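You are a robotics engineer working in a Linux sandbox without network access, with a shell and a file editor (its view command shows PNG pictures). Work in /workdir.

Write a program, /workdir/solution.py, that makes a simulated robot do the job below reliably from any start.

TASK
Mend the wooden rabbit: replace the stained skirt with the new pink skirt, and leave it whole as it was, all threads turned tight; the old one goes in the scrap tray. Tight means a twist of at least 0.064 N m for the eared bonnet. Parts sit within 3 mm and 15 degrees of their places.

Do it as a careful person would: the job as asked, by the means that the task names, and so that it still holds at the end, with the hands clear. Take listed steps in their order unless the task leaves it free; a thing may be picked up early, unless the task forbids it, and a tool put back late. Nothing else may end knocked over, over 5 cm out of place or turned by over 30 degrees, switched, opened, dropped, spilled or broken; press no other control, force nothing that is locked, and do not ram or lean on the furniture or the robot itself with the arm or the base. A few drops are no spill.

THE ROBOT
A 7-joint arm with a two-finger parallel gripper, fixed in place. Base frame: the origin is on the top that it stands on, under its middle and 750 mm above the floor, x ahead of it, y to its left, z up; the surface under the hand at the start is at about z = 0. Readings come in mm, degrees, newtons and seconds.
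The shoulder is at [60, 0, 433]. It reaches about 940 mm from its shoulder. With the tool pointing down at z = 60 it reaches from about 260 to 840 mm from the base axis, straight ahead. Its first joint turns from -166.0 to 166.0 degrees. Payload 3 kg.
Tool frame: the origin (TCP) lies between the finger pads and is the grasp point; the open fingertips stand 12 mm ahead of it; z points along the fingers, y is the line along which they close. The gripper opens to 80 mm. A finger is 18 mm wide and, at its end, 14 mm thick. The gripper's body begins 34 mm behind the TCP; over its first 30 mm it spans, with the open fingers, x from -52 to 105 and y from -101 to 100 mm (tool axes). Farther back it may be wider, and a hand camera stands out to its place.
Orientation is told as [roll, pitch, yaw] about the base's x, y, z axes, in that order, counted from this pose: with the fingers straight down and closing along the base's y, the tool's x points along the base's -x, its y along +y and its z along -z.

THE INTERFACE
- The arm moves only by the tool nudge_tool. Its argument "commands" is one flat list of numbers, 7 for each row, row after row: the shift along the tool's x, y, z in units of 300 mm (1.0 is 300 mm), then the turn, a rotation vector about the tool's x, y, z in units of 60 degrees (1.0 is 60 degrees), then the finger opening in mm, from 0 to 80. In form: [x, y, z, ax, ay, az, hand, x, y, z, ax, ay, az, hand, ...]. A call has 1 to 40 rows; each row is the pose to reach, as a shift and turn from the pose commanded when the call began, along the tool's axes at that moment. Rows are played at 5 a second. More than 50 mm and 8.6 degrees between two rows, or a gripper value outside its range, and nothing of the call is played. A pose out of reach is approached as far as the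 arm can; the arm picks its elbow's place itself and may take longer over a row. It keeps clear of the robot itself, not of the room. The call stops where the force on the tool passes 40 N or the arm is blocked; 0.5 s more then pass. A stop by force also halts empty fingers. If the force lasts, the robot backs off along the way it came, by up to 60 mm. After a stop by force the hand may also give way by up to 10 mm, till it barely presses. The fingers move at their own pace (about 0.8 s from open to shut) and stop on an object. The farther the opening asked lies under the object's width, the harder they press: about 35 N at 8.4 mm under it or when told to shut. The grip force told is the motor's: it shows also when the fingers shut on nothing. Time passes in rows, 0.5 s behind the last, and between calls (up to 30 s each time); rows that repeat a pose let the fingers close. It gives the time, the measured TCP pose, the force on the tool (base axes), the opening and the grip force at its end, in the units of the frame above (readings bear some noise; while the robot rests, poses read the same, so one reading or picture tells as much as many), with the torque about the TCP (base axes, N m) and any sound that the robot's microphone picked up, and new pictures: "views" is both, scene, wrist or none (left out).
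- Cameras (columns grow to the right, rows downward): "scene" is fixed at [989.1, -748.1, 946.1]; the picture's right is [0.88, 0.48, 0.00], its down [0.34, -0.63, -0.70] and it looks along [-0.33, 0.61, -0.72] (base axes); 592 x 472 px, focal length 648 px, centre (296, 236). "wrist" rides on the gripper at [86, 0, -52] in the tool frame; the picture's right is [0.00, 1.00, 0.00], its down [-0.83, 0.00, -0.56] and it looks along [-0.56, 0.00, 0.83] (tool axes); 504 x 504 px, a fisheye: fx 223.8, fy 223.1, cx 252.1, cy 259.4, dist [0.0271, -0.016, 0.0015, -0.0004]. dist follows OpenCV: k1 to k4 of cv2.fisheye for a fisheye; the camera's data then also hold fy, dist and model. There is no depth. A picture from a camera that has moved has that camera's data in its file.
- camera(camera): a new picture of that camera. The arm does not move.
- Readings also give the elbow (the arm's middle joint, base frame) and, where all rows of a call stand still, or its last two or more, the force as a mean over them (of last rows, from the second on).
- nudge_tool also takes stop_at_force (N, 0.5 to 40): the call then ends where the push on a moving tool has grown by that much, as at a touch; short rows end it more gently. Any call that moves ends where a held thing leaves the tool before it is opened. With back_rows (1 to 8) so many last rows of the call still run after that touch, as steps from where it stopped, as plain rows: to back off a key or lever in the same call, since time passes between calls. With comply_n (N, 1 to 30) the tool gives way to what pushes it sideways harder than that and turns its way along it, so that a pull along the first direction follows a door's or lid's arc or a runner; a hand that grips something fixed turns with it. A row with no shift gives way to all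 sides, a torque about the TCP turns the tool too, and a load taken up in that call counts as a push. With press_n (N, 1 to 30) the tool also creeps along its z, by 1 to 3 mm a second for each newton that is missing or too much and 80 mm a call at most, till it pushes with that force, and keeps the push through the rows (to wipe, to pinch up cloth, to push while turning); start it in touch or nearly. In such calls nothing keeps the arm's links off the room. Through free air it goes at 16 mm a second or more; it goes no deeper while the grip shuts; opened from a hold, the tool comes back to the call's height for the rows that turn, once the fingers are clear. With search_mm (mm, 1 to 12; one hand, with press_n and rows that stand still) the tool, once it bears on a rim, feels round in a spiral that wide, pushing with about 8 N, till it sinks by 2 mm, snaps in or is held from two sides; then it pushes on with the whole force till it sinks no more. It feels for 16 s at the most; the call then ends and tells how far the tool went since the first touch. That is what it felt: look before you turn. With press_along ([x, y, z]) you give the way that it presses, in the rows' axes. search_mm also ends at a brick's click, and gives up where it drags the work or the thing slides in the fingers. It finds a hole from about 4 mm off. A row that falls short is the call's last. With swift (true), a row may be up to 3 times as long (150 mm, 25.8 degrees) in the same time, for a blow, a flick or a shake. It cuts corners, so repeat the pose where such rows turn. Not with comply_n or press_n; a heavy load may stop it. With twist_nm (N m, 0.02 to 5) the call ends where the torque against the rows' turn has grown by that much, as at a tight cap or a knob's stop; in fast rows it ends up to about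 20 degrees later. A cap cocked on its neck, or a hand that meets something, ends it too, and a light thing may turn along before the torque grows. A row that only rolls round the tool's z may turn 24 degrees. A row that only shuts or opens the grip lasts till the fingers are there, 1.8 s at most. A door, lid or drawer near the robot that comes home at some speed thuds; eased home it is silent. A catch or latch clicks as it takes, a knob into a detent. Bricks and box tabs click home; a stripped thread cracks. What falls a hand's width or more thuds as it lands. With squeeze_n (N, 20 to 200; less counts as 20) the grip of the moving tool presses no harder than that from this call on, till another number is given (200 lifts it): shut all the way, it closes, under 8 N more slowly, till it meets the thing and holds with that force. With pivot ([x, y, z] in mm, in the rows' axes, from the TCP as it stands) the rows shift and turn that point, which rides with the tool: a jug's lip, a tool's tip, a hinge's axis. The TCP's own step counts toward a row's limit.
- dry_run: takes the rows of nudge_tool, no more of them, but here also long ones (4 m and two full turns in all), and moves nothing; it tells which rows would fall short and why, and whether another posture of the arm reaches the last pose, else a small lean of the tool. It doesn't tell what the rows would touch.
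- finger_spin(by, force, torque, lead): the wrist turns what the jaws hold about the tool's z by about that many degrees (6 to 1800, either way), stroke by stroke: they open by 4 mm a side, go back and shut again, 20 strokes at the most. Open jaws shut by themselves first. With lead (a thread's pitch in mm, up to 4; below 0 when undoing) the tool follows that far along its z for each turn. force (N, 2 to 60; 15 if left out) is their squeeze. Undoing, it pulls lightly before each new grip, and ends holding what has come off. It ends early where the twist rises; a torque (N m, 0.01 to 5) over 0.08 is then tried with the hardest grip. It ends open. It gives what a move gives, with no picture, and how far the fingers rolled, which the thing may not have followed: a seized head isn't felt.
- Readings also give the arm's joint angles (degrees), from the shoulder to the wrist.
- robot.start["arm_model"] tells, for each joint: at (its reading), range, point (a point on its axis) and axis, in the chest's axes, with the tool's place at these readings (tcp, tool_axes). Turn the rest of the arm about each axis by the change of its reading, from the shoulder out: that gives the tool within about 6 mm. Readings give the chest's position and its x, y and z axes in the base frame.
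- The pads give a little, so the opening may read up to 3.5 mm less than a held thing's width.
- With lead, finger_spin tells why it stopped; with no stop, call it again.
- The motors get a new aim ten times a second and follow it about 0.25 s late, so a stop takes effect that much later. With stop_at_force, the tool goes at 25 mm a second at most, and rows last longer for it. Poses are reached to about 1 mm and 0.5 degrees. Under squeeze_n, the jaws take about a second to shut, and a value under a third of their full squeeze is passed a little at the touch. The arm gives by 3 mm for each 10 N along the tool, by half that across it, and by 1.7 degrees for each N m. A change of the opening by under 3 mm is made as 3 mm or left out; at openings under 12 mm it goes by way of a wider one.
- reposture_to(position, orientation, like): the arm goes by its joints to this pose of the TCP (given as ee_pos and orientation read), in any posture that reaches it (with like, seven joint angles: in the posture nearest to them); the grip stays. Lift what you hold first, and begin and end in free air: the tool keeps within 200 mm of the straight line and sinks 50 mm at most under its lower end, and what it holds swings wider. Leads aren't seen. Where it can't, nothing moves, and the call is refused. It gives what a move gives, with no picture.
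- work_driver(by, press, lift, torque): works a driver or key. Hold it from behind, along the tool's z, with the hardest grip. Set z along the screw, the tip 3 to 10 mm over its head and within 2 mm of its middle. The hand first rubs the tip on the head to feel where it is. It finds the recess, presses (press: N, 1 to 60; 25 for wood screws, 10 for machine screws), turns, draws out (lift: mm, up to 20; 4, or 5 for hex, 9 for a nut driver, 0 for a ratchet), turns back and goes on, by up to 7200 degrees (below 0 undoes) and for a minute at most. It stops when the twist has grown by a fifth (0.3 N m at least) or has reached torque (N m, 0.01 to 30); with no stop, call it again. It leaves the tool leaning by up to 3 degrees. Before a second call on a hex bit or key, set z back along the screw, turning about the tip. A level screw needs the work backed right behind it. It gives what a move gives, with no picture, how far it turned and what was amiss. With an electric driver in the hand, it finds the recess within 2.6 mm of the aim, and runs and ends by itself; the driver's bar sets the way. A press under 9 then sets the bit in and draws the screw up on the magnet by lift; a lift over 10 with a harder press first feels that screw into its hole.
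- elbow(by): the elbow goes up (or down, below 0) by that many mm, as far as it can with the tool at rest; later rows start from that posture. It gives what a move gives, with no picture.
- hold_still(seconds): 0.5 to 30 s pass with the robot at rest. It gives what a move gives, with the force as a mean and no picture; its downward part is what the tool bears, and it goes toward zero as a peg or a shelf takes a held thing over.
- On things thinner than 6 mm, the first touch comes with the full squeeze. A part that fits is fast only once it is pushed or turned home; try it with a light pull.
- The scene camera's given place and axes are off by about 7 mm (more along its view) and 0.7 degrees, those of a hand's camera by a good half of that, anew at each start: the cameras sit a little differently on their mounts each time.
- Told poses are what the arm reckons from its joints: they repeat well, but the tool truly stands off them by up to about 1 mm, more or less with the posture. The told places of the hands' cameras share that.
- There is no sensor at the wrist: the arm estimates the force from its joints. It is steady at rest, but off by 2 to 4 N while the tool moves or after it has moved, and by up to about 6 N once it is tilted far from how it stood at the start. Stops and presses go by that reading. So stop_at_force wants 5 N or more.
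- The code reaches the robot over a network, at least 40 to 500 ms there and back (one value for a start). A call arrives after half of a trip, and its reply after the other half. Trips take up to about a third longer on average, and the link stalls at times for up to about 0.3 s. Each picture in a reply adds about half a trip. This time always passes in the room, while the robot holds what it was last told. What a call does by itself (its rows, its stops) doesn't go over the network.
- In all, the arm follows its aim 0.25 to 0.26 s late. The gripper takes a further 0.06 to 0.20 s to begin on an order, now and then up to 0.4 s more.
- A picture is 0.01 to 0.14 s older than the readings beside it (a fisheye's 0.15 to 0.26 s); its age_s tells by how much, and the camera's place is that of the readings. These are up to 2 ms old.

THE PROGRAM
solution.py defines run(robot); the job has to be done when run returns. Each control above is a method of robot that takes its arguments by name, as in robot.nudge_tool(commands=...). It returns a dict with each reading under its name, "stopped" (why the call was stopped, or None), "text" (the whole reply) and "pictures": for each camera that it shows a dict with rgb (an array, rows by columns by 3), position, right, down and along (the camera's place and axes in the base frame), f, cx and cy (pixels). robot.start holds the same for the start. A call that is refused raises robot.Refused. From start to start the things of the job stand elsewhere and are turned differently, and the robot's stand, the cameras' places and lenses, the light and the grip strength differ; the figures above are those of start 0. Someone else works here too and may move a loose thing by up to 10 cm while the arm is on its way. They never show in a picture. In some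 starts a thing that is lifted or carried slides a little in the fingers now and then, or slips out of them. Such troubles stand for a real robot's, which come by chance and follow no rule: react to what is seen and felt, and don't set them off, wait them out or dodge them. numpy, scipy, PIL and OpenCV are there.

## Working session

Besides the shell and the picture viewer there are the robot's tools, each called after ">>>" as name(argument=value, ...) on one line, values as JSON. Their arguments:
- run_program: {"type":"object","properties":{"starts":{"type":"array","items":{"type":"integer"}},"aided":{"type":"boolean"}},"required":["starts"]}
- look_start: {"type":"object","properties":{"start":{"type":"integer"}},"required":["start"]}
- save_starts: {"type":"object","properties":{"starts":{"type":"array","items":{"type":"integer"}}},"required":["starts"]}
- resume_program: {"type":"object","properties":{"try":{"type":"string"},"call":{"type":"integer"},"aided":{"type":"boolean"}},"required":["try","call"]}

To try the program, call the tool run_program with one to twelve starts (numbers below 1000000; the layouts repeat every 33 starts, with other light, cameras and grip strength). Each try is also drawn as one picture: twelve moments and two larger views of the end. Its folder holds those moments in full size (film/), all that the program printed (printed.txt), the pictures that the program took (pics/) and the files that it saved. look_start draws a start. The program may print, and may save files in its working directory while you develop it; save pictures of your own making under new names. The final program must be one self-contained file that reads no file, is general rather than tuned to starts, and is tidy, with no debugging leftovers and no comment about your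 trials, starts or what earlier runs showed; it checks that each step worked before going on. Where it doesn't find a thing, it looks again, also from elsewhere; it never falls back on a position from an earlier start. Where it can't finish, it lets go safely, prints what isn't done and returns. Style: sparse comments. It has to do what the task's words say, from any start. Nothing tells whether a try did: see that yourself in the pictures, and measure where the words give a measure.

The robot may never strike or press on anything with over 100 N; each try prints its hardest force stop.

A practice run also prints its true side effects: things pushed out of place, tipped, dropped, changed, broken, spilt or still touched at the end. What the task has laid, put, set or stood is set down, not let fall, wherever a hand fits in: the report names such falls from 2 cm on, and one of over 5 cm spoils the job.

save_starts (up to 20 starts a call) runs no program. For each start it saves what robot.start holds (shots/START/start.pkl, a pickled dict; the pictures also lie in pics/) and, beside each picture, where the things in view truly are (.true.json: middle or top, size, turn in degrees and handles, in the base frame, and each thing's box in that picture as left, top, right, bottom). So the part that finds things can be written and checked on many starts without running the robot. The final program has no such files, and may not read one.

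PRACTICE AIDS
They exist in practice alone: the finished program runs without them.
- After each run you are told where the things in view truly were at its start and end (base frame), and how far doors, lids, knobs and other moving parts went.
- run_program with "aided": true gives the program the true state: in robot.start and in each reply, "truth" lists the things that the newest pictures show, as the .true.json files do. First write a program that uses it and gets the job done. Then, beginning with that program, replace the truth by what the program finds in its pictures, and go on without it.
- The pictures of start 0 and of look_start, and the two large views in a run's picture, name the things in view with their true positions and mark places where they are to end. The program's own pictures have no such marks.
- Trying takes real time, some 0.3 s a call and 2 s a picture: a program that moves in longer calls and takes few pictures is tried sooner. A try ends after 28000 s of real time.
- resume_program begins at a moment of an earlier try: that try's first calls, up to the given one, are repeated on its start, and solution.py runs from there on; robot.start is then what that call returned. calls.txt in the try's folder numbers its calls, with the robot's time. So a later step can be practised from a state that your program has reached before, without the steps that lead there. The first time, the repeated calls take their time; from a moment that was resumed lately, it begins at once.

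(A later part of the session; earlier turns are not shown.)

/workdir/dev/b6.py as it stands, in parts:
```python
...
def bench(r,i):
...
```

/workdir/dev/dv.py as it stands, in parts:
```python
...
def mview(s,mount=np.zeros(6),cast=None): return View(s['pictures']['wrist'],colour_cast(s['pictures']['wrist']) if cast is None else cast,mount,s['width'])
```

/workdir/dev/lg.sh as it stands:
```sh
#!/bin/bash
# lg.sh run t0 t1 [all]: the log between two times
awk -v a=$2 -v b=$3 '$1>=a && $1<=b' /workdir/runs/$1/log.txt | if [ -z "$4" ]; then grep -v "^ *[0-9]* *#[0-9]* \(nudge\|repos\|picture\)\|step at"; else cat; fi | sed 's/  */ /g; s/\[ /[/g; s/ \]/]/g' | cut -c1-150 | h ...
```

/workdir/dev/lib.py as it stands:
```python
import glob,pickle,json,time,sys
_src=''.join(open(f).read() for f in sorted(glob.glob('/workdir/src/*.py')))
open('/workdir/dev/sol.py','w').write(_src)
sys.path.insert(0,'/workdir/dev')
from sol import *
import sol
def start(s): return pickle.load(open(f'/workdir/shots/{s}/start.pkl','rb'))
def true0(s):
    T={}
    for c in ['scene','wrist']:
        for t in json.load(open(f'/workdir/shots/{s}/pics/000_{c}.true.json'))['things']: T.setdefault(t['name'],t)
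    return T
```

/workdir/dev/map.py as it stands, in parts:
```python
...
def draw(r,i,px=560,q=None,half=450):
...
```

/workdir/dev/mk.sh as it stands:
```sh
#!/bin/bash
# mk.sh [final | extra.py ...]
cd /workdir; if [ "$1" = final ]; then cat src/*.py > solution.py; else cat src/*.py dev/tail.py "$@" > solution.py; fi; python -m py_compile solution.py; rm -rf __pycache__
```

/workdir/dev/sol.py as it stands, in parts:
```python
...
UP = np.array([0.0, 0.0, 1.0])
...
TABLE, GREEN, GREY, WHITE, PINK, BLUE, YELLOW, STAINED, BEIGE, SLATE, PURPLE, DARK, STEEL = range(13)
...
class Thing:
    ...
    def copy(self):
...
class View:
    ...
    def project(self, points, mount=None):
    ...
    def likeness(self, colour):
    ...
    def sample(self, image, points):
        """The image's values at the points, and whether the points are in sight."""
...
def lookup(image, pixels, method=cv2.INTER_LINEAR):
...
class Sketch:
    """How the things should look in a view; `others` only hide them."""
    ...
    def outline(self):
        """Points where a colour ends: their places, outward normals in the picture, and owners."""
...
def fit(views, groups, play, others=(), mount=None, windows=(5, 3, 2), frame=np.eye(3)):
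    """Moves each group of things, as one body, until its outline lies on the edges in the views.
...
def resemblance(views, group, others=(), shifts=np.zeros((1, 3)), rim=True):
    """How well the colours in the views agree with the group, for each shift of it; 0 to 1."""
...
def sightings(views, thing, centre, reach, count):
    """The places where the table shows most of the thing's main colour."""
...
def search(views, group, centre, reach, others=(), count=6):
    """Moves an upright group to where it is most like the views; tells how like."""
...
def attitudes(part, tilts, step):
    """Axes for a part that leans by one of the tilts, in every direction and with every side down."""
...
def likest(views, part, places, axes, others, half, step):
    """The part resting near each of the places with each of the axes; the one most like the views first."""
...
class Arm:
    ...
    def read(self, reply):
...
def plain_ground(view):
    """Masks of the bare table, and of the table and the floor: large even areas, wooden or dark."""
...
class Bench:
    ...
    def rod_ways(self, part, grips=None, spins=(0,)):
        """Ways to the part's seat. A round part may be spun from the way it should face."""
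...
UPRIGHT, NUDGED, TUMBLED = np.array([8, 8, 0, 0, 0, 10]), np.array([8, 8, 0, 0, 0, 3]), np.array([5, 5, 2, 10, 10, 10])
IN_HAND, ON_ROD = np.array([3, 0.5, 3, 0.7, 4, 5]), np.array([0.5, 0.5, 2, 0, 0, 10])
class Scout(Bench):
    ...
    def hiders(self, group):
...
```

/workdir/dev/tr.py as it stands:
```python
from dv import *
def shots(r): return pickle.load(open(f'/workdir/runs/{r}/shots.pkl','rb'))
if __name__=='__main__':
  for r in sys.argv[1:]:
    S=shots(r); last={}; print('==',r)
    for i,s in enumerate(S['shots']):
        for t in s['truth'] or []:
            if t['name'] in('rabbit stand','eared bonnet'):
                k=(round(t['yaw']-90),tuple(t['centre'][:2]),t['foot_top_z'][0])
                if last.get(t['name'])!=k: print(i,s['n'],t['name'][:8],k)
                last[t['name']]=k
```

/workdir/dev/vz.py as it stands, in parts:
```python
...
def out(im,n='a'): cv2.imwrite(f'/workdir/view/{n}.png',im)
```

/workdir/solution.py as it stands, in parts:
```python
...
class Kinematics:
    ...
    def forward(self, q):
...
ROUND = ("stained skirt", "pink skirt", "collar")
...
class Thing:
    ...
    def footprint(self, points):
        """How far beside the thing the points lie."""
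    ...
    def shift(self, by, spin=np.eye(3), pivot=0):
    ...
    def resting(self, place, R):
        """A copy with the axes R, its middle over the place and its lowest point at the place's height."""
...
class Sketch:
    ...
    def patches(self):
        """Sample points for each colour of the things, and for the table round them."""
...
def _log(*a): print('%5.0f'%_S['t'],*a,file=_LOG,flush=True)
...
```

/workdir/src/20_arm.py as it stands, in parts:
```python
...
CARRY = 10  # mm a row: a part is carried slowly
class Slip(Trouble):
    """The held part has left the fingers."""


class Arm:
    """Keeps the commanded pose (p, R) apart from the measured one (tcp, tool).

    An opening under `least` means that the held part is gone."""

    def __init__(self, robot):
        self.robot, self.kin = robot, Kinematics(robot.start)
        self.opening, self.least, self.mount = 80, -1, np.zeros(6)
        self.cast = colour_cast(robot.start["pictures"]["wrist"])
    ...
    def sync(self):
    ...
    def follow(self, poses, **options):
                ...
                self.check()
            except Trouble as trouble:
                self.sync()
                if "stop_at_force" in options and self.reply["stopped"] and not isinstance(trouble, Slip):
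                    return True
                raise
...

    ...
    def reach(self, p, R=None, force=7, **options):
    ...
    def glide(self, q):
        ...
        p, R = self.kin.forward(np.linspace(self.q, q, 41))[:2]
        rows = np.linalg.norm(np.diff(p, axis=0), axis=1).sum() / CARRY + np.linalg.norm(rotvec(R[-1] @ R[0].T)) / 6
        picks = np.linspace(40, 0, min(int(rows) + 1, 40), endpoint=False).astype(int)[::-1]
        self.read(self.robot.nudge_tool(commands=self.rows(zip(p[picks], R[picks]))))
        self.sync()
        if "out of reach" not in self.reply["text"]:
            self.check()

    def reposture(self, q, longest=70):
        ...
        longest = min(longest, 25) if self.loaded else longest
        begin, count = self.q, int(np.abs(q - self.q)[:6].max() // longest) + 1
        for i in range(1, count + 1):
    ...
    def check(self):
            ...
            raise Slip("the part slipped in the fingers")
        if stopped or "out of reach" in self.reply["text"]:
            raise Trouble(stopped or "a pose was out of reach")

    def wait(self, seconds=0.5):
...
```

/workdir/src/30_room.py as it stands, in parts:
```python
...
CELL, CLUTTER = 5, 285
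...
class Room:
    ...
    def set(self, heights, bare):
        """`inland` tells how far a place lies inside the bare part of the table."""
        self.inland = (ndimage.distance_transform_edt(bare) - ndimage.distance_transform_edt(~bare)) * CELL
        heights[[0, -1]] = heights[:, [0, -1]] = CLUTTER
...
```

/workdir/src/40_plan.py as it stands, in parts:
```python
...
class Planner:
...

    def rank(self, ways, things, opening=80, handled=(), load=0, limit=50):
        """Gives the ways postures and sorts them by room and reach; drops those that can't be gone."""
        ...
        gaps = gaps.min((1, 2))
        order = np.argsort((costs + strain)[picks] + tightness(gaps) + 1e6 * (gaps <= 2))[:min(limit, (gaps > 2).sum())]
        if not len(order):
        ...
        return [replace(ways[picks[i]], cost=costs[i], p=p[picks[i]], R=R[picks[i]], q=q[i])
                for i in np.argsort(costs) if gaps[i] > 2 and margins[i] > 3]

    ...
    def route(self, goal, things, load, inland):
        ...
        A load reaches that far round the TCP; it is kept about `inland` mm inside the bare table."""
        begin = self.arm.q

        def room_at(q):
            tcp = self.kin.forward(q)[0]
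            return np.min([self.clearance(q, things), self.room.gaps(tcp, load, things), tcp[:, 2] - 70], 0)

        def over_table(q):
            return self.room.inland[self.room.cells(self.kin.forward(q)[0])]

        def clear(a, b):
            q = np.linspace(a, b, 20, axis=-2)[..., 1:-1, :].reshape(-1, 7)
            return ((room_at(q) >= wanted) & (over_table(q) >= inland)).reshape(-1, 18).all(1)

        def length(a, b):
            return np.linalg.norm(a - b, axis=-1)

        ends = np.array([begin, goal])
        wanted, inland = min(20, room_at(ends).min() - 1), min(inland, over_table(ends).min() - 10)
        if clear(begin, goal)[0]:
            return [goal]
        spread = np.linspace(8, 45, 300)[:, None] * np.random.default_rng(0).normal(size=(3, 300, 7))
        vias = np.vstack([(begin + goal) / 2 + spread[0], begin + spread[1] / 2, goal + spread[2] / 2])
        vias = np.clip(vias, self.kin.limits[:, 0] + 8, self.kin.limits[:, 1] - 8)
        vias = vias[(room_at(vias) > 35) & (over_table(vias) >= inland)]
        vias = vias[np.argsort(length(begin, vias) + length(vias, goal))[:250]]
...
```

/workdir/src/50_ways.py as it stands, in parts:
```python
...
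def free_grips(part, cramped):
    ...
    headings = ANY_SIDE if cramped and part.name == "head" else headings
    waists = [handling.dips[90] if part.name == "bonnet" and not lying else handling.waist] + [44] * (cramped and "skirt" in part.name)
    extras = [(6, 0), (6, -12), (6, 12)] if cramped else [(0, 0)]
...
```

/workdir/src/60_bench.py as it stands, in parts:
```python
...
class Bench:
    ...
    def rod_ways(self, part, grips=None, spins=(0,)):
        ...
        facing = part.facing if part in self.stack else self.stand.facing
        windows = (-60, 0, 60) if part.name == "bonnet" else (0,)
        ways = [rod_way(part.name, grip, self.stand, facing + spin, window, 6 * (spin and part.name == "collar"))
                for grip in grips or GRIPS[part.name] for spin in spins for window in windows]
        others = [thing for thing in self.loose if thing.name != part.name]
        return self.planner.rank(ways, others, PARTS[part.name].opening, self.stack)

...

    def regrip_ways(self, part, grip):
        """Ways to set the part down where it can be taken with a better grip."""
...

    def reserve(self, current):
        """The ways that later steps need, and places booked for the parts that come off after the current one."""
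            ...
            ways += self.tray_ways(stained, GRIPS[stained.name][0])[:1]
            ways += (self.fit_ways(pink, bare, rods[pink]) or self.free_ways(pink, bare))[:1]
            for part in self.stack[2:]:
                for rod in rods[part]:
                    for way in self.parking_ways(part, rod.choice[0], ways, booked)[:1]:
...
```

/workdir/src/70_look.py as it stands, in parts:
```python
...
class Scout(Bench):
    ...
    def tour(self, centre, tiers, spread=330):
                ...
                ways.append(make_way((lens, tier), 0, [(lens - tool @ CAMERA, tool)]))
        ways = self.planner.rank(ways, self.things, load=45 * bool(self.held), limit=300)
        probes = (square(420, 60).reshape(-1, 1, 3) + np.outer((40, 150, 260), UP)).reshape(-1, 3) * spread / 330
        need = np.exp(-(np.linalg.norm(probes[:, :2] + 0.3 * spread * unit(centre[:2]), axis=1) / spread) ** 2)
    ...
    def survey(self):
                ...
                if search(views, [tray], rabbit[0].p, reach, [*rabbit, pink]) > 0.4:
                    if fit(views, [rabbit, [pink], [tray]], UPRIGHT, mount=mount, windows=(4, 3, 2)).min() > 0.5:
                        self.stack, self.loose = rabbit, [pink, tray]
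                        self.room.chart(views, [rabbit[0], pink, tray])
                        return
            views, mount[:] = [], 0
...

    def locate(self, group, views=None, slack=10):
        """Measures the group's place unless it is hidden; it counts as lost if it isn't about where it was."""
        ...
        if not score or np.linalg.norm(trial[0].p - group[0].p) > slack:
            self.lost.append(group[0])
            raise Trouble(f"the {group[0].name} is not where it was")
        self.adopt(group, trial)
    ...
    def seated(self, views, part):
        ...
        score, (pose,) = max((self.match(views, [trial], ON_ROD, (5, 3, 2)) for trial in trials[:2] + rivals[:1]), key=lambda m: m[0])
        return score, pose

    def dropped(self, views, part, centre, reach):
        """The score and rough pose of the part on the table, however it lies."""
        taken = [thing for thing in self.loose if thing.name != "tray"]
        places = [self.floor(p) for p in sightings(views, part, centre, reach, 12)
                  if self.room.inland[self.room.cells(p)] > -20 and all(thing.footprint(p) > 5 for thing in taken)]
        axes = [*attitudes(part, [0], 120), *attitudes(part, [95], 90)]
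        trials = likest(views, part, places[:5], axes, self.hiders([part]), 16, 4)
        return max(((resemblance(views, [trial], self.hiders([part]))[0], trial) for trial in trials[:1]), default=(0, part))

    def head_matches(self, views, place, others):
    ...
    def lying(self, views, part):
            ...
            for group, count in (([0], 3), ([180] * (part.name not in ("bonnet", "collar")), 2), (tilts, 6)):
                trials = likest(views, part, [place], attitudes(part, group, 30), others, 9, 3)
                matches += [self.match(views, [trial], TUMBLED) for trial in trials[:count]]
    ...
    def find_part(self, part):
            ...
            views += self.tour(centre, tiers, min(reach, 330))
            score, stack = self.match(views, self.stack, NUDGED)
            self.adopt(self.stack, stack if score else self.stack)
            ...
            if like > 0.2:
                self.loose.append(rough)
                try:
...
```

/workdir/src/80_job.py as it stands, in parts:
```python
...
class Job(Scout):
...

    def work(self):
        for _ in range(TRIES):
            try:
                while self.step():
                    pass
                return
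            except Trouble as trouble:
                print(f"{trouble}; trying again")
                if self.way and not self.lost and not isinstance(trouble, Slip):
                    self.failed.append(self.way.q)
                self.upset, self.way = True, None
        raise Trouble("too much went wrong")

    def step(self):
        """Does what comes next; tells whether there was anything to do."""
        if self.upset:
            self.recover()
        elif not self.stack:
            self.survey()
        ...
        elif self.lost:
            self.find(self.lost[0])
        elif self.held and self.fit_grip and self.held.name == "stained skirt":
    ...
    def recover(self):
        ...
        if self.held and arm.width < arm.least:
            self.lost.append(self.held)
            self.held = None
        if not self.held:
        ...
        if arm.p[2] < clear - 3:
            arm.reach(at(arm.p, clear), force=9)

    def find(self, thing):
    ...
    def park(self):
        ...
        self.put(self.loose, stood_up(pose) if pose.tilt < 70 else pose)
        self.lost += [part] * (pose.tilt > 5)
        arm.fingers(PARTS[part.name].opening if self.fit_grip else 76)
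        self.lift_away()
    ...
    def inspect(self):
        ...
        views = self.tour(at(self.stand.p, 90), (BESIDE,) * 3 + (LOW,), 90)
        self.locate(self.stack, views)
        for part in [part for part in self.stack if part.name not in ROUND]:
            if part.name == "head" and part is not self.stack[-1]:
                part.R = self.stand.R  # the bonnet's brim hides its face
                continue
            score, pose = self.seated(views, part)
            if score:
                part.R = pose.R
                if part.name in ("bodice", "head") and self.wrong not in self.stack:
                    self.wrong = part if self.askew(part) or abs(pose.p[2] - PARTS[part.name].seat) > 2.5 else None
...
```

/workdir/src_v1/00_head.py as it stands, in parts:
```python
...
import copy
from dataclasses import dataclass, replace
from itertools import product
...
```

View /workdir/view/m.png

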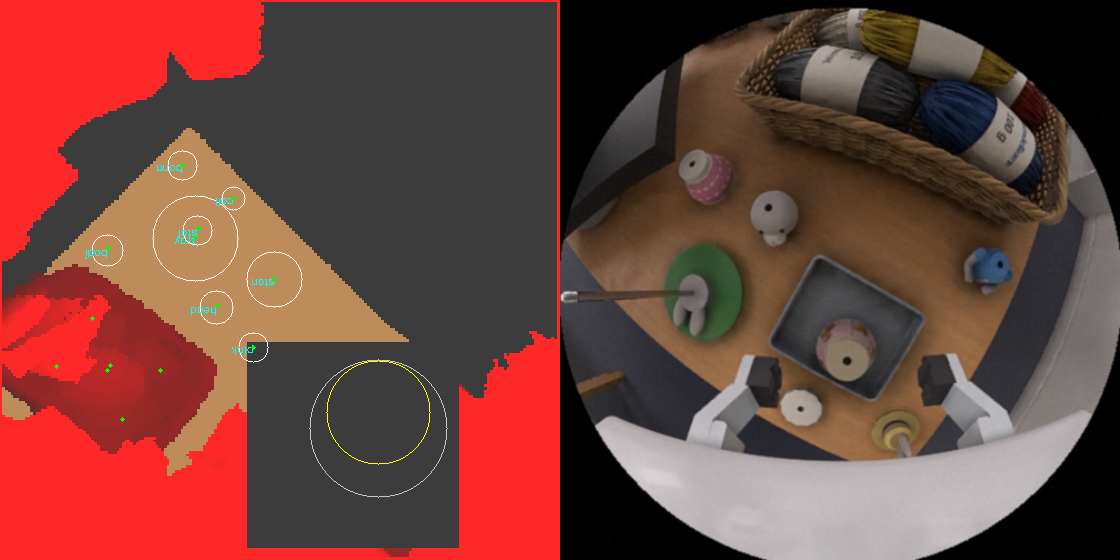

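```bash
cd /workdir; cat dev/a2.py dv.py 2>/dev/null | head -80; N=40 dev/lg.sh 034_start16 779 1020 | cut -c1-130 | grep -v "went\|REFUSED"; grep -n "picture" runs/034_start16/log.txt | awk '$2>=789 && $2<=1020' | awk '{printf "%s:%s ",$2,$5}'
```

```text
from tr import *
from types import SimpleNamespace as NS
D=shots('025_start1'); S=D['shots']
def th(t):
    x=Thing(t[0],t[1]); x.R=t[2]; return x
def scout(s):
    sc=Scout.__new__(Scout); sc.stack=[th(t) for t in s['stack']]; sc.loose=[th(t) for t in s['loose']]
    sc.arm=NS(tcp=s['p'],tool=s['R'],width=s['width']); sc.held=s['held'] and th(s['held']); sc.grip=s['grip'] and Grip(*s['grip'])
    if sc.held:
        sc.held.R=s['R']@sc.grip.R.T; sc.held.p=s['p']-sc.held.R@sc.grip.p
    return sc
if __name__=='__main__':
  for i in [178,183,184,185,186,187,188,189,190,191]+[i for i,s in enumerate(S) if s['held'] and s['held'][0]=='stained skirt']:
    s=S[i]; sc=scout(s); v=mview(s,s['mount'],s['cast']); p0=sc.held.p.copy(); t0=time.time()
    r=sc.check_grip(v); t=[t for t in s['truth'] if NAMES.get(t['name'])==sc.held.name][0]
    sk=Sketch(v,sc.stack,sc.hiders(sc.stack),size=50)
    print(i,sc.held.name,r,'moved',sc.held.p-p0,'err',sc.held.middle-t['centre'],'tilt %.0f/%.0f'%(sc.held.tilt,t['tilt']),'%.1fs'%(time.time()-t0),'stand shown %.2f'%((sk.mine&sk.open).sum()/max(Sketch(v,sc.stack,size=50).mine.sum(),1)))
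 779 DROP bonnet
 783 RECOVER cpu 77
 789 FIND bonnet cpu 77
 800 match3 1.29 mv [-0.5 -0.3 0.] stand at [433 35 0] err [-1.4 -1.2 0.] f -80 df -1 tilt 0/0
 800 seated 0.00 1s bonnet at [433 35 160] err [-272.5 128.7 180.1] f -253 df -29 tilt 0/113
 822 lying 0.00 9s bonnet at [446 -19 0] err [-259.1 74.6 20.] f -253 df 79 tilt 0/113
 855 match8 1.28 mv [0.1 -0. 0.] stand at [433 35 0] err [-1.3 -1.2 0.] f -80 df -2 tilt 0/0
 855 seated 0.00 2s bonnet at [433 35 161] err [-272.2 128.9 180.6] f -253 df -1 tilt 0/113
 874 TROUBLE in find Trouble('the force on the tool passed its limit at 40 N (the readings are from after the stop); the commanded
 874 RECOVER cpu 100
 883 FIND bonnet cpu 100
 895 match3 1.31 mv [0.3 -0.2 0.] stand at [433 35 0] err [-1.1 -1.4 0.] f -80 df -1 tilt 0/0
 895 seated 0.00 1s bonnet at [433 35 161] err [-272. 128.7 180.7] f -253 df -14 tilt 0/113
 917 TROUBLE in find Trouble('the force on the tool passed its limit at 86 N (the readings are from after the stop); the commanded
 917 RECOVER cpu 106
 925 FIND bonnet cpu 106
793:71 797:72 800:73 806:74 812:75 816:76 822:77 835:78 840:79 844:80 849:81 855:82 865:83 869:84 887:85 892:86 895:87 901:88 908:89 913:90 928:91 934:92 937:93 943:94 948:95 954:96 960:97 972:98 977:99 981:100 984:101 990:102 999:103 1003:104 1008:105 1014:106 
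```

```bash
cd /workdir; cat dev/tr.py | head -60; cat > /tmp/t.py <<'E'
import sys; sys.path.insert(0,'/workdir/dev')
from map import *
D=shots('034_start16'); S=D['shots']
a=draw('034_start16',73,px=504)
ims=[a]
for i in (79,80):
    v=mview(S[i],S[i]['mount'],S[i]['cast']); im=S[i]['pictures']['wrist']['rgb'][...,::-1].copy(); p=v.project(np.array([705,-94,13.])); cv2.circle(im,tuple(p.astype(int).tolist()),22,(0,255,0),1); ims.append(im)
out(np.hstack(ims),'m')
E
cd dev; python /tmp/t.py | head -20
```

```text
from dv import *
def shots(r): return pickle.load(open(f'/workdir/runs/{r}/shots.pkl','rb'))
if __name__=='__main__':
  for r in sys.argv[1:]:
    S=shots(r); last={}; print('==',r)
    for i,s in enumerate(S['shots']):
        for t in s['truth'] or []:
            if t['name'] in('rabbit stand','eared bonnet'):
                k=(round(t['yaw']-90),tuple(t['centre'][:2]),t['foot_top_z'][0])
                if last.get(t['name'])!=k: print(i,s['n'],t['name'][:8],k)
                last[t['name']]=k
```

View /workdir/view/m.png

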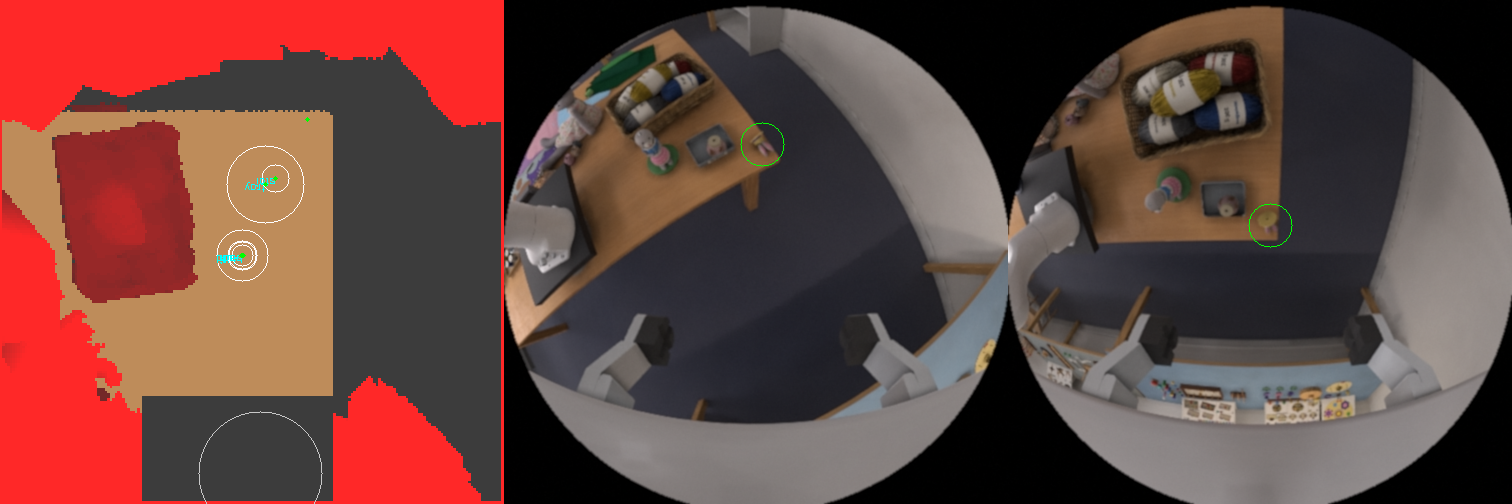

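```bash
cd /workdir; cat > /tmp/t.py <<'E'
import sys; sys.path.insert(0,'/workdir/dev')
from map import *
sc,S=bench('034_start16',73)
def V(idx): return [mview(S[i],S[i]['mount'],S[i]['cast']) for i in idx]
part=Thing('bonnet',np.zeros(3)); c=np.array([600,-50,0.])
ims=[]
for idx in ((71,72,73),(71,72,73,78,79,80,81,82)):
    v=V(idx)
    print([np.round(p[:2]).astype(int).tolist() for p in sightings(v,part,c,300,12)])
    axes=[*attitudes(part,[0],120),*attitudes(part,[95],90)]
    for pl in ([705,-94,0.],[446,-19,0.]):
        t=likest(v,part,[np.array(pl)],axes,sc.hiders([part]),16,4)[0]; print(pl,resemblance(v,[t],sc.hiders([part]))[0],t.middle,t.tilt)
    g=sc.room.grid+10*UP
    vals,seen=np.moveaxis([w.sample(1-plain_ground(w)[1],g) for w in v],1,0)
    share=(vals*seen).sum(0)/np.maximum(seen.sum(0),1.5)
    ims.append(cv2.resize(np.uint8(255*share*(sc.room.inland>-10))[::-1,::-1],(500,500)))
    vals,seen=np.moveaxis([w.sample(w.likeness(YELLOW),g) for w in v],1,0)
    share=(vals*seen).sum(0)/np.maximum(seen.sum(0),1.5)
    ims.append(cv2.resize(np.uint8(255*share*(sc.room.inland>-10))[::-1,::-1],(500,500)))
out(np.hstack(ims[:3]),'m')
E
cd dev; python /tmp/t.py | head -20
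```

```text
[[700, -70], [425, -20], [390, 5], [440, 85], [610, 220], [685, 230], [615, 185], [325, 250], [485, 170], [480, 200], [550, 175], [665, 190]]
[705, -94, 0.0] 0.4054459380888142 [689.   -98.    23.88] 95.0
[446, -19, 0.0] 0.41271527283381754 [434.   -19.    23.88] 95.0
[[700, -70], [415, -15], [435, 85], [625, 180], [695, 240], [550, 170], [615, 220], [325, 250]]
[705, -94, 0.0] 0.3853222585231641 [689.   -98.    23.88] 95.0
[446, -19, 0.0] 0.39565355491057763 [430.   -23.    23.88] 95.0
```

View /workdir/view/m.png

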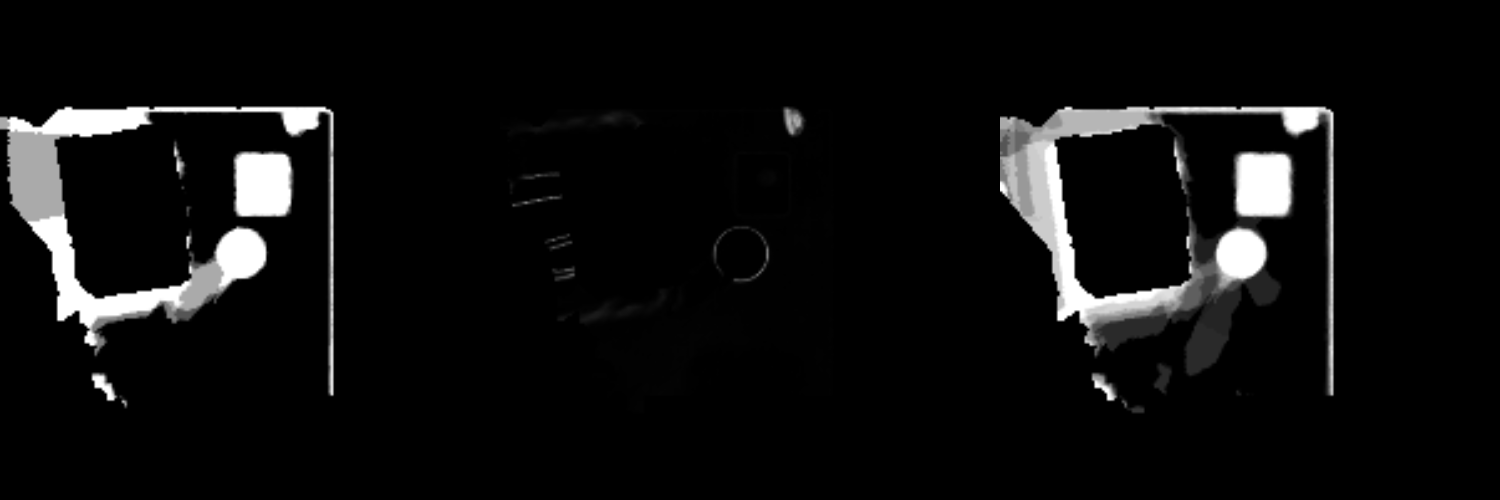

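```bash
cd /workdir; cat > dev/flip.py <<'E'
from b6 import *
import re,glob
for r in sys.argv[1:]:
    L=open(f'/workdir/runs/{r}/log.txt').read().split('\n'); pics=[]
    for l in L:
        m=re.search(r'picture (\d+)',l)
        if m: pics.append(int(m[1]))
        if 'seated' in l and 'bonnet' in l:
            idx=pics[-4:]; sc,S=bench(r,idx[-1]); V=[mview(S[i],S[i]['mount'],S[i]['cast']) for i in idx]
            if sc.stack[-1].name!='bonnet': continue
            T=[t for i in idx for t in S[i]['truth'] if t['name']=='eared bonnet'][-1]; b=sc.stack[-1]; o=[]
            for d in (0,180):
                t=Thing('bonnet',b.p,T['yaw']-90+d); others=sc.hiders([t]); ol=fit(V,[[t]],ON_ROD,others,windows=(5,3,2))[0]; col=resemblance(V,[t],others)[0]
                num=den=0; red=[]
                for v in V:
                    sk=Sketch(v,[t],others,size=120); tone=lookup(v.tone,sk.pixels)
                    pk=ndimage.binary_erosion(sk.mine&(sk.colour==PINK))&sk.open
                    red+=list(tone[pk][:,0])
                o+=[ol,col,len(red),np.mean(red) if red else 0]
            print(r,'facing %.0f'%(T['yaw']-90),'true %.2f %.2f n%d red %.2f   flip %.2f %.2f n%d red %.2f'%tuple(o))
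E
cd dev; python flip.py 034_start{0,2,4,10,11,30} 2>&1 | head -30
```

```text
034_start0 facing -1 true 0.93 0.53 n451 red 0.34   flip 0.77 0.45 n922 red 0.05
034_start0 facing -52 true 0.95 0.52 n755 red 0.40   flip 0.80 0.47 n412 red 0.06
034_start2 facing 20 true 0.74 0.51 n467 red 0.34   flip 0.71 0.49 n771 red 0.06
034_start2 facing -34 true 0.86 0.51 n650 red 0.38   flip 0.67 0.44 n1066 red 0.07
034_start4 facing 19 true 0.83 0.51 n684 red 0.35   flip 0.79 0.47 n743 red 0.06
034_start4 facing -32 true 0.89 0.55 n422 red 0.40   flip 0.76 0.49 n966 red 0.07
034_start10 facing -87 true 0.89 0.52 n1358 red 0.36   flip 0.85 0.47 n393 red 0.05
034_start10 facing -140 true 0.91 0.54 n653 red 0.34   flip 0.86 0.50 n304 red 0.06
034_start11 facing -117 true 0.79 0.54 n809 red 0.38   flip 0.82 0.54 n0 red 0.00
034_start11 facing -167 true 0.78 0.54 n519 red 0.32   flip 0.77 0.52 n63 red 0.04
034_start30 facing -60 true 0.94 0.51 n1240 red 0.38   flip 0.83 0.44 n653 red 0.05
034_start30 facing -110 true 0.95 0.53 n520 red 0.36   flip 0.92 0.52 n165 red 0.07
```

```bash
cd /workdir; cp -r src /tmp/src_034; python - <<'E'
import re
def sub(f,a,b,n=1):
    s=open(f).read(); assert s.count(a)>=1,(f,a); assert n!=1 or s.count(a)==1,(f,a,s.count(a)); open(f,'w').write(s.replace(a,b))
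f='src/20_arm.py'
sub(f,'''    """The held part has left the fingers."""

''','''    """The held part has left the fingers."""


class Bump(Trouble):
    """The arm has run into something."""


class OutOfReach(Trouble):
    """The arm has stopped short of a pose."""

''')
sub(f,'''            except Trouble as trouble:
                self.sync()
                if "stop_at_force" in options and self.reply["stopped"] and not isinstance(trouble, Slip):
''','''            except Trouble as trouble:
                self.sync()
                if "stop_at_force" in options and isinstance(trouble, Bump):
''')
sub(f,'''        rows = np.linalg.norm(np.diff(p, axis=0), axis=1).sum() / CARRY + np.linalg.norm(rotvec(R[-1] @ R[0].T)) / 6
''','''        rows = (np.linalg.norm(np.diff(p, axis=0), axis=1).sum() / CARRY
                + np.linalg.norm(rotvec(R[1:] @ R[:-1].swapaxes(1, 2)), axis=1).sum() / 5)
''')
sub(f,'''        if "out of reach" not in self.reply["text"]:
            self.check()
''','''        with suppress(OutOfReach):
            self.check()
''')
sub(f,'''int(np.abs(q - self.q)[:6].max() // longest) + 1''','''int((np.abs(q - self.q) / (1, 1, 1, 1, 1, 1, 2.5)).max() // longest) + 1''')
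sub(f,'''        if stopped or "out of reach" in self.reply["text"]:
            raise Trouble(stopped or "a pose was out of reach")
''','''        if stopped:
            raise Bump(stopped)
        if "out of reach" in self.reply["text"]:
            raise OutOfReach("a pose was out of reach")
''')
sub('src/00_head.py','from dataclasses','from contextlib import suppress\nfrom dataclasses')

f='src/40_plan.py'
sub(f,'load=0, limit=50):','load=0, limit=50, least=2):')
sub(f,'1e6 * (gaps <= 2))[:min(limit, (gaps > 2).sum())]','1e6 * (gaps <= least))[:min(limit, (gaps > least).sum())]')
sub(f,'if gaps[i] > 2 and margins','if gaps[i] > least and margins')
s=open(f).read(); a=s.index('        begin = self.arm.q\n'); b=s.index('        if clear(begin, goal)[0]')
s=s[:a]+'''        begin = self.arm.q

        def room_at(q):
            """The gap to everything, the tool's height, and how far it is inside the bare table."""
            tcp = self.kin.forward(q)[0]
            gap = np.minimum(self.clearance(q, things), self.room.gaps(tcp, load, things))
            return np.stack([gap, tcp[:, 2], self.room.inland[self.room.cells(tcp)]], -1)

        def length(a, b):
            return np.linalg.norm(a - b, axis=-1)

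        def clear(a, b):
            q = np.linspace(a, b, 27, axis=-2)[..., 1:-1, :].reshape(-1, 7)
            gap = np.min(at_ends[:, :1] - 1 + 0.25 * length(q, ends[:, None]), 0)
            room = room_at(q)
            return ((room[:, 0] >= np.minimum(gap, 20)) & (room[:, 1:] >= wanted).all(1)).reshape(-1, 25).all(1)

        ends = np.array([begin, goal])
        at_ends = room_at(ends)
        wanted = np.minimum((95, inland), at_ends[:, 1:].min(0) - 10)
'''+s[b:]
s=s.replace('vias = vias[(room_at(vias) > 35) & (over_table(vias) >= inland)]','vias = vias[(room_at(vias) >= (35, 105, wanted[1])).all(1)]')
open(f,'w').write(s)

f='src/30_room.py'
sub(f,'''        """`inland` tells how far a place lies inside the bare part of the table."""
''','''        """`inland` tells how far a place lies inside the bare part of the table, `brink` how far from the table's edge."""
        self.brink = ndimage.distance_transform_edt(bare | (heights > 0)) * CELL
''')

sub('src/50_ways.py','[44] * (cramped','[49] * (cramped')

f='src/60_bench.py'
sub(f,'windows = (-60, 0, 60) if','windows = range(-90, 91, 30) if')
sub(f,'''        others = [thing for thing in self.loose if thing.name != part.name]
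        return self.planner.rank(ways, others, PARTS''','''        for way in ways:  # a part that slips should not land by the table's edge
            behind = self.stand.p - np.outer((70, 150), ahead(way.R[0]))
            way.cost += 2 * np.exp(-self.room.brink[self.room.cells(behind)] / 50).sum()
        others = [thing for thing in self.loose if thing.name != part.name]
        return self.planner.rank(ways, others, PARTS''')
s=open(f).read(); a=s.index('    def regrip_ways'); b=s.index('    def reserve')
s=s[:a]+'''    def laying_ways(self, part, grip):
        """Ways to lay the part on its side so that the next grip can stand it up."""
        ways, tried = [], []
        for way in self.parking_ways(part, grip):
            pose = way.choice[1]
            lying = part.resting(at(pose.middle, 0), aim(bearing(pose.R[:, 2]), 0))
            if len(tried) < 30 and len(ways) < 9 and all(
                    np.linalg.norm(lying.p - old.p) > 40 or lying.R[:, 2] @ old.R[:, 2] < 0.8 for old in tried):
                tried.append(lying)
                ways += [replace(way, cost=way.cost + then.cost) for then in self.free_ways(lying, self.besides(part))[:1]]
        return cheapest(ways)

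    def regrip_ways(self, part, grip):
        """Ways to set the part down where it can be taken with a better grip."""
        pose, ways = landing(part, grip)[1], []
        if pose.tilt > PARTS[part.name].safe_tilt:
            return self.laying_ways(part, grip)
        for better, rods in list(self.onward_ways(part).items())[:1 if part.name in ROUND else 6]:
            goals = {(*then.choice[1].p, then.choice[1].facing): then for then in self.parking_ways(part, better)[::-1]}
            for then, spin in product(goals.values(), range(0, 360, 30) if part.name in ROUND else (0,)):
                spin += then.choice[1].facing - stood_up(pose).facing
                ways.append(table_way(grip, pose.copy().shift(at(then.choice[1].p, 0), turn(spin * UP)), then.cost + rods[0].cost))
        return self.planner.rank(ways, self.besides(part), 76, load=part.radius, limit=80)

'''+s[b:]
s=s.replace('''            ways += (self.fit_ways(pink, bare, rods[pink]) or self.free_ways(pink, bare))[:1]
            for part in self.stack[2:]:
''','''            direct = self.fit_ways(pink, bare, rods[pink])
            ways += (direct or self.free_ways(pink, bare))[:1]
            for part in [pink] * (not direct) + self.stack[2:]:
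''')
open(f,'w').write(s)

f='src/70_look.py'
sub(f,'''        ways = self.planner.rank(ways, self.things, load=45 * bool(self.held), limit=300)
''','''        ways = [way for way in ways if way.p[0, 2] > 90]
        ways = self.planner.rank(ways, self.things, load=45 * bool(self.held), limit=300, least=18)
''')
sub(f,'''        return score, pose

    def dropped(self, views, part, centre, reach):
        """The score and rough pose of the part on the table, however it lies."""
''','''        return score, self.right_way_round(views, pose)

    def right_way_round(self, views, part):
        """A bonnet's front is told by the pink insides of its ears alone."""
        def pinkness(pose):
            return sum(weight ** 2 * (view.sample(view.tone[..., 0] + view.tone[..., 1], points[None])[0].mean() - 0.2)
                       for view in views for colour, weight, points in Sketch(view, [pose], self.hiders([part])).patches()
                       if colour == PINK)

        return max(part, part.copy().shift(0, turn(180 * part.R[:, 2]), part.p), key=pinkness) if part.name == "bonnet" else part

    def dropped(self, views, part, centre, reach):
        """Scores and rough poses for the part on the table, however it lies; the likeliest first."""
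''')
sub(f,'''        trials = likest(views, part, places[:5], axes, self.hiders([part]), 16, 4)
        return max(((resemblance(views, [trial], self.hiders([part]))[0], trial) for trial in trials[:1]), default=(0, part))
''','''        trials = [likest(views, part, [place], axes, self.hiders([part]), 16, 4)[0] for place in places[:5]]
        return sorted(((self.likeness(views, trial), trial) for trial in trials), key=lambda m: -m[0])

    def likeness(self, views, part):
        return resemblance(views, [part], self.hiders([part]), rim=False)[0]
''')
sub(f,'''(4, 3, 2))
        return score, pose

    def find_part''','''(4, 3, 2))
        return score, self.right_way_round(views, pose)

    def find_part''')
s=open(f).read(); a=s.index('            score, stack = self.match(views, self.stack, NUDGED)'); b=s.index('                self.loose.append(rough)')
s=s[:a]+'''            self.locate(self.stack, views)
            on_rod, seated = self.seated(views, part) if next_up else (0, part)
            guesses = [guess for guess in self.dropped(views, part, centre, reach) if guess[0] > 0.1][:2]
            if on_rod and all(self.likeness(views, seated) > 0.8 * like for like, _ in guesses):
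                self.adopt([part], [seated])
                self.stack.append(part)
                return True
            for _, rough in guesses:
'''+s[b:]
s=s.replace('''            self.lost.append(group[0])
''','''            self.lose(group[0])
''').replace('''    def locate(self, group''','''    def lose(self, thing):
        self.lost = [other for other in self.lost if other is not thing] + [thing]

    def locate(self, group''')
open(f,'w').write(s)

f='src/80_job.py'
s=open(f).read(); a=s.index('    def work(self)'); b=s.index('    def step(self)')
s=s[:a]+'''    def work(self):
        troubles = []
        while len(troubles) < TRIES and not any(troubles[-6:].count(trouble) == 6 for trouble in troubles):
            try:
                while self.step():
                    pass
                return
            except Trouble as trouble:
                print(f"Setback: {trouble}.")
                troubles.append(str(trouble))
                if self.way and not self.lost and not isinstance(trouble, Slip):
                    self.failed.append(self.way.q)
                if self.stack and isinstance(trouble, Bump):
                    self.lose(self.stand)
                self.upset, self.way = True, None
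        raise Trouble("too much went wrong")

'''+s[b:]
open(f,'w').write(s)
sub(f,'self.find(self.lost[0])','self.find(self.lost[-1])')
sub(f,'            self.lost.append(self.held)\n','            self.lose(self.held)\n')
sub(f,'''            arm.reach(at(arm.p, clear), force=9)
''','''            with suppress(OutOfReach):
                arm.reach(at(arm.p, clear), force=9)
''')
sub(f,'''        self.lost += [part] * (pose.tilt > 5)
''','''        self.lost += [part] * (pose.tilt > PARTS[part.name].safe_tilt / 2)
''')
E
cat > dev/throw.py <<'E'
import os as _os
_START=int(_os.getcwd().split('start')[-1]) if 'start' in _os.getcwd() else -1
_CAP=2300
def _HOOK(j):
    if _S['t']>_CAP: _log('TIME CAP'); print('TIME CAP'); return False
    todo=_PLAN.get(_START,{})
    if j.held and not j.upset and not j.lost and j.fit_grip and j.held.name in todo and j.held.name==j.next_part():
        part=j.held; dip,height=todo.pop(part.name); arm=j.arm; _log('DROP',part.name,dip,height)
        pose=landing(part,j.grip,[dip])[1].shift(height*UP); others=j.besides(part)
        G=j.room.grid[::4,::4].reshape(-1,3); room=np.minimum(j.room.inland[j.room.cells(G)],np.min([t.footprint(G) for t in others],0)+20)
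        G,room=G[np.argsort(-room)[:40]],np.sort(room)[::-1][:40]
        ways=[table_way(j.grip,pose.copy().shift(g,turn(h*UP)),-r/15) for g,r in zip(G,room) for h in range(0,360,30)]
        ways=j.planner.rank(ways,others,80,load=35,limit=150)
        if not ways: _log('DROP impossible'); return None
        way=j.go(ways); arm.reach(way.p[2]); arm.least=-1; arm.fingers(80); j.track(); j.lose(j.held); j.held=None; j.upset=True; return True
E
cat > dev/plan.py <<'E'
_PLAN={0:{'pink skirt':(100,15),'bonnet':(25,15)},2:{'bodice':(105,15),'collar':(115,40)},4:{'stained skirt':(95,15),'head':(25,15)},
10:{'bonnet':(35,40),'bodice':(90,40)},12:{'pink skirt':(90,50),'collar':(115,15)},13:{'head':(35,30),'bonnet':(25,30)},16:{'bodice':(115,25),'stained skirt':(115,40)},
18:{'pink skirt':(115,30),'head':(25,40)},30:{'bodice':(80,60),'bonnet':(30,60)}}
E
dev/mk.sh dev/throw.py dev/plan.py; python -m pyflakes solution.py 2>/dev/null | head; cd dev; grep -n "import\|exec" ../dv.py dv.py 2>/dev/null | head
```

```text
dv.py:1:import sys; sys.path.insert(0,'/workdir/dev')
dv.py:2:from lib import *
dv.py:3:from vz import load,out,tile
```

```bash
cd /workdir; cat dev/lib.py | head -20; cat > /tmp/t.py <<'E'
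import sys; sys.path.insert(0,'/workdir/dev')
from map import *
def T(f,*a):
    t0=time.time(); r=f(*a); print('   %.1fs'%(time.time()-t0),end=' '); return r
for r in ('034_start8','034_start15'):
    D=shots(r)
    i=[i for i,s in enumerate(D['shots']) if s['held'] and s['held'][0]=='bonnet'][-2]
    sc,S=bench(r,i); w,b=T(sc.reserve,sc.held); print(r,len(w),[(x.name,np.round(x.p[:2]).tolist()) for x in b])
    I=[i for i,s in enumerate(D['shots']) if s['held'] and s['held'][0]=='pink skirt']
    for i in I[:1]:
        sc,S=bench(r,i); W=T(sc.regrip_ways,sc.held,sc.grip); print(len(W),[(round(w.cost,1),np.round(w.choice[1].p[:2]).tolist()) for w in W[:3]])
        if W: print(T(sc.planner.route,W[0].q[0],sc.things,45,35))
sc,S=bench('034_start16',73)
V=[mview(S[i],S[i]['mount'],S[i]['cast']) for i in (71,72,73)]
print([(round(s,2),np.round(t.middle)) for s,t in T(sc.dropped,V,Thing('bonnet',np.zeros(3)),np.array([600,-50,0.]),220)])
D=shots('034_start11'); n=len(D['shots']); sc,S=bench('034_start11',n-1); V=[mview(S[i],S[i]['mount'],S[i]['cast']) for i in range(n-4,n)]
s,p=T(sc.seated,V,sc.stack[-1]); print(s,p.facing)
for f in range(0,180,20):
    sc.stack[-1].R=turn(f*UP); print(len(sc.rod_ways(sc.stack[-1])),end=' ')
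E
cd dev; python /tmp/t.py | head -30
```

```text
import glob,pickle,json,time,sys
_src=''.join(open(f).read() for f in sorted(glob.glob('/workdir/src/*.py')))
open('/workdir/dev/sol.py','w').write(_src)
sys.path.insert(0,'/workdir/dev')
from sol import *
import sol
def start(s): return pickle.load(open(f'/workdir/shots/{s}/start.pkl','rb'))
def true0(s):
    T={}
    for c in ['scene','wrist']:
        for t in json.load(open(f'/workdir/shots/{s}/pics/000_{c}.true.json'))['things']: T.setdefault(t['name'],t)
    return T
   3.7s 034_start8 12 [('pink skirt', [229.0, -107.0]), ('bodice', [649.0, 103.0]), ('collar', [439.0, -92.0]), ('head', [289.0, 73.0])]
   1.0s 65 [(np.float64(13.6), [229.0, 73.0]), (np.float64(13.6), [229.0, 73.0]), (np.float64(14.0), [229.0, 118.0])]
   0.4s [array([  33.44,   -1.92,  -56.89,  146.39, -148.12,   -2.31, -169.07]), array([ 25.24,   9.03,  15.6 , 166.7 , 141.05,  -5.17,  94.55])]
   4.5s 034_start15 12 [('pink skirt', [322.0, 487.0]), ('bodice', [472.0, 352.0]), ('collar', [397.0, 247.0]), ('head', [232.0, 277.0])]
   1.4s [(np.float64(0.22), array([684., -54.,  24.])), (np.float64(0.05), array([433., -24.,  24.])), (np.float64(0.05), array([372.,   8.,  24.])), (np.float64(0.02), array([456.,  77.,  33.]))]
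   1.4s 1.3120744879887658 -168.54441394179375
7 8 10 8 14 19 17 6 9 
```

```bash
cd /workdir; python - <<'E'
def sub(f,a,b,n=1):
    s=open(f).read(); assert s.count(a)==1,(f,a,s.count(a)); open(f,'w').write(s.replace(a,b))
f='src/70_look.py'
sub(f,'*attitudes(part, [95], 90)]','*attitudes(part, [105], 60)]')
sub(f,'axes, self.hiders([part]), 16, 4)[0]','axes, self.hiders([part]), 30, 5)[0]')
sub(f,'attitudes(part, group, 30), others, 9, 3)','attitudes(part, group, 30), others, 18, 3)')
E
cat > /tmp/t.py <<'E'
import sys; sys.path.insert(0,'/workdir/dev')
from map import *
def T(f,*a):
    t0=time.time(); r=f(*a); print('   %.1fs'%(time.time()-t0),end=' '); return r
sc,S=bench('034_start16',73)
V=[mview(S[i],S[i]['mount'],S[i]['cast']) for i in (71,72,73)]
G=T(sc.dropped,V,Thing('bonnet',np.zeros(3)),np.array([600,-50,0.]),220); print([(round(s,2),np.round(t.middle)) for s,t in G])
s,p=T(sc.lying,V,G[0][1]); print(s,p.middle,p.tilt,p.R[:,2]); print([t for t in S[73]['truth'] if 'bonnet' in t['name']])
E
cd dev; python /tmp/t.py | head -30; cd ..; dev/mk.sh dev/throw.py dev/plan.py
```

```text
   2.6s [(np.float64(0.24), array([675., -90.,  21.])), (np.float64(0.06), array([415., -20.,  21.])), (np.float64(0.03), array([390., -10.,  18.])), (np.float64(0.01), array([445.,  90.,  30.]))]
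   5.3s 0.0 [696.39 -75.45  33.31] 15.464086980238626 [-0.11 -0.24  0.96]
[{'name': 'eared bonnet', 'centre': [705.0, -94.0, 13.0], 'size': [54.0, 54.0, 66.0], 'yaw': -163.0, 'tilt': 113, 'foot_top_z': [-25.0, 51.0]}]
```

```bash
cd /workdir; sed -n 4,60p dev/dv.py; cat > /tmp/t.py <<'E'
import sys; sys.path.insert(0,'/workdir/dev')
from map import *
sc,S=bench('034_start16',73)
V=[mview(S[i],S[i]['mount'],S[i]['cast']) for i in (71,72,73)]
part=Thing('bonnet',np.zeros(3)); others=sc.hiders([part])
tr=likest(V,part,[np.array([705,-94,0.])],attitudes(part,[113],30),others,18,3)
rows=[]
for t in tr[:3]:
    a=resemblance(V,[t],others)[0]; t2=t.copy(); ol=fit(V,[[t2]],TUMBLED,others,windows=(8,5,3,2))[0]; print(a,t.middle,t.R[:,2],t.R[:,0],ol,resemblance(V,[t2],others)[0],t2.middle,t2.tilt)
    row=[]
    for v in V:
        c=v.project(np.array([705,-94,13.])); k=5; M=np.array([[k,0,200-k*c[0]],[0,k,150-k*c[1]]]); im=cv2.warpAffine(v.picture['rgb'][...,::-1].copy(),M,(400,300),flags=cv2.INTER_CUBIC)
        for p in v.project(Sketch(v,[t2],others).outline()[0]): cv2.circle(im,tuple((k*(p-c)+(200,150)).astype(int).tolist()),0,(0,255,0),1)
        row.append(im)
    rows.append(np.hstack(row))
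out(np.vstack(rows[:2]),'m')
E
cd dev; python /tmp/t.py
```

```text
np.set_printoptions(precision=2,suppress=True,linewidth=170)
NAMES={'rabbit stand':'stand','pink skirt':'pink skirt','stained skirt':'stained skirt','blue bodice':'bodice','ruff collar':'collar','wooden rabbit head':'head','eared bonnet':'bonnet'}
def tthings(truth):
    T={}
    for t in truth:
        n=NAMES.get(t['name'])
        if n:
            f=t['yaw']-90; off={'bodice':4.0,'head':3.7}.get(n,0)
            T[n]=Thing(n,at(np.array(t['centre'])-off*ray(f),t['foot_top_z'][0]),f)
    return T
def rabbit(p,f):
    return [Thing(n,at(p,z),f) for n,z in [('stand',0),('stained skirt',22),('bodice',72),('collar',110),('head',120),('bonnet',161)]]
def overlay(view,things,others=(),px=500,pad=8,edges=False):
    sk=Sketch(view,things,others,size=260); pl,n,o=sk.outline()
    c=view.project(np.vstack([t.cage() for t in things])); lo=c.min(0)-pad; hi=c.max(0)+pad
    lo=np.maximum(lo,0);hi=np.minimum(hi,view.rgb.shape[1::-1]); hi=np.maximum(hi,lo+5)
    k=px/(hi-lo).max()
    im=cv2.warpAffine(np.ascontiguousarray(view.picture['rgb'][:,:,::-1]),np.array([[k,0,-k*lo[0]],[0,k,-k*lo[1]]]),tuple(((hi-lo)*k).astype(int)),flags=cv2.INTER_CUBIC)
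    for u in (view.project(pl)-lo)*k:
        x,y=np.round(u).astype(int)
        if 0<=x<im.shape[1] and 0<=y<im.shape[0]: im[y,x]=(0,255,255) if (x+y)%4<2 else (0,0,255)
    return im
def mview(s,mount=np.zeros(6),cast=None): return View(s['pictures']['wrist'],colour_cast(s['pictures']['wrist']) if cast is None else cast,mount,s['width'])
0.4115325753857843 [690.   -94.    25.26] [-0.   -0.92 -0.39] [ 1. -0. -0.] 0.5441176470588235 0.425603236755155 [692.64 -96.41  24.43] 113.74040370634634
0.4048093894049515 [687.   -97.    13.17] [-0.   -0.92 -0.39] [ 0.    0.39 -0.92] 0.46178142766898295 0.3961428629191577 [688.3  -97.94  13.27] 111.0752816346632
0.396738655451478 [690.   -97.    23.62] [-0.   -0.92 -0.39] [-0.87  0.2  -0.46] 0.5811293781272338 0.4059340724807315 [695.96 -95.82  22.29] 113.30990872358751
```

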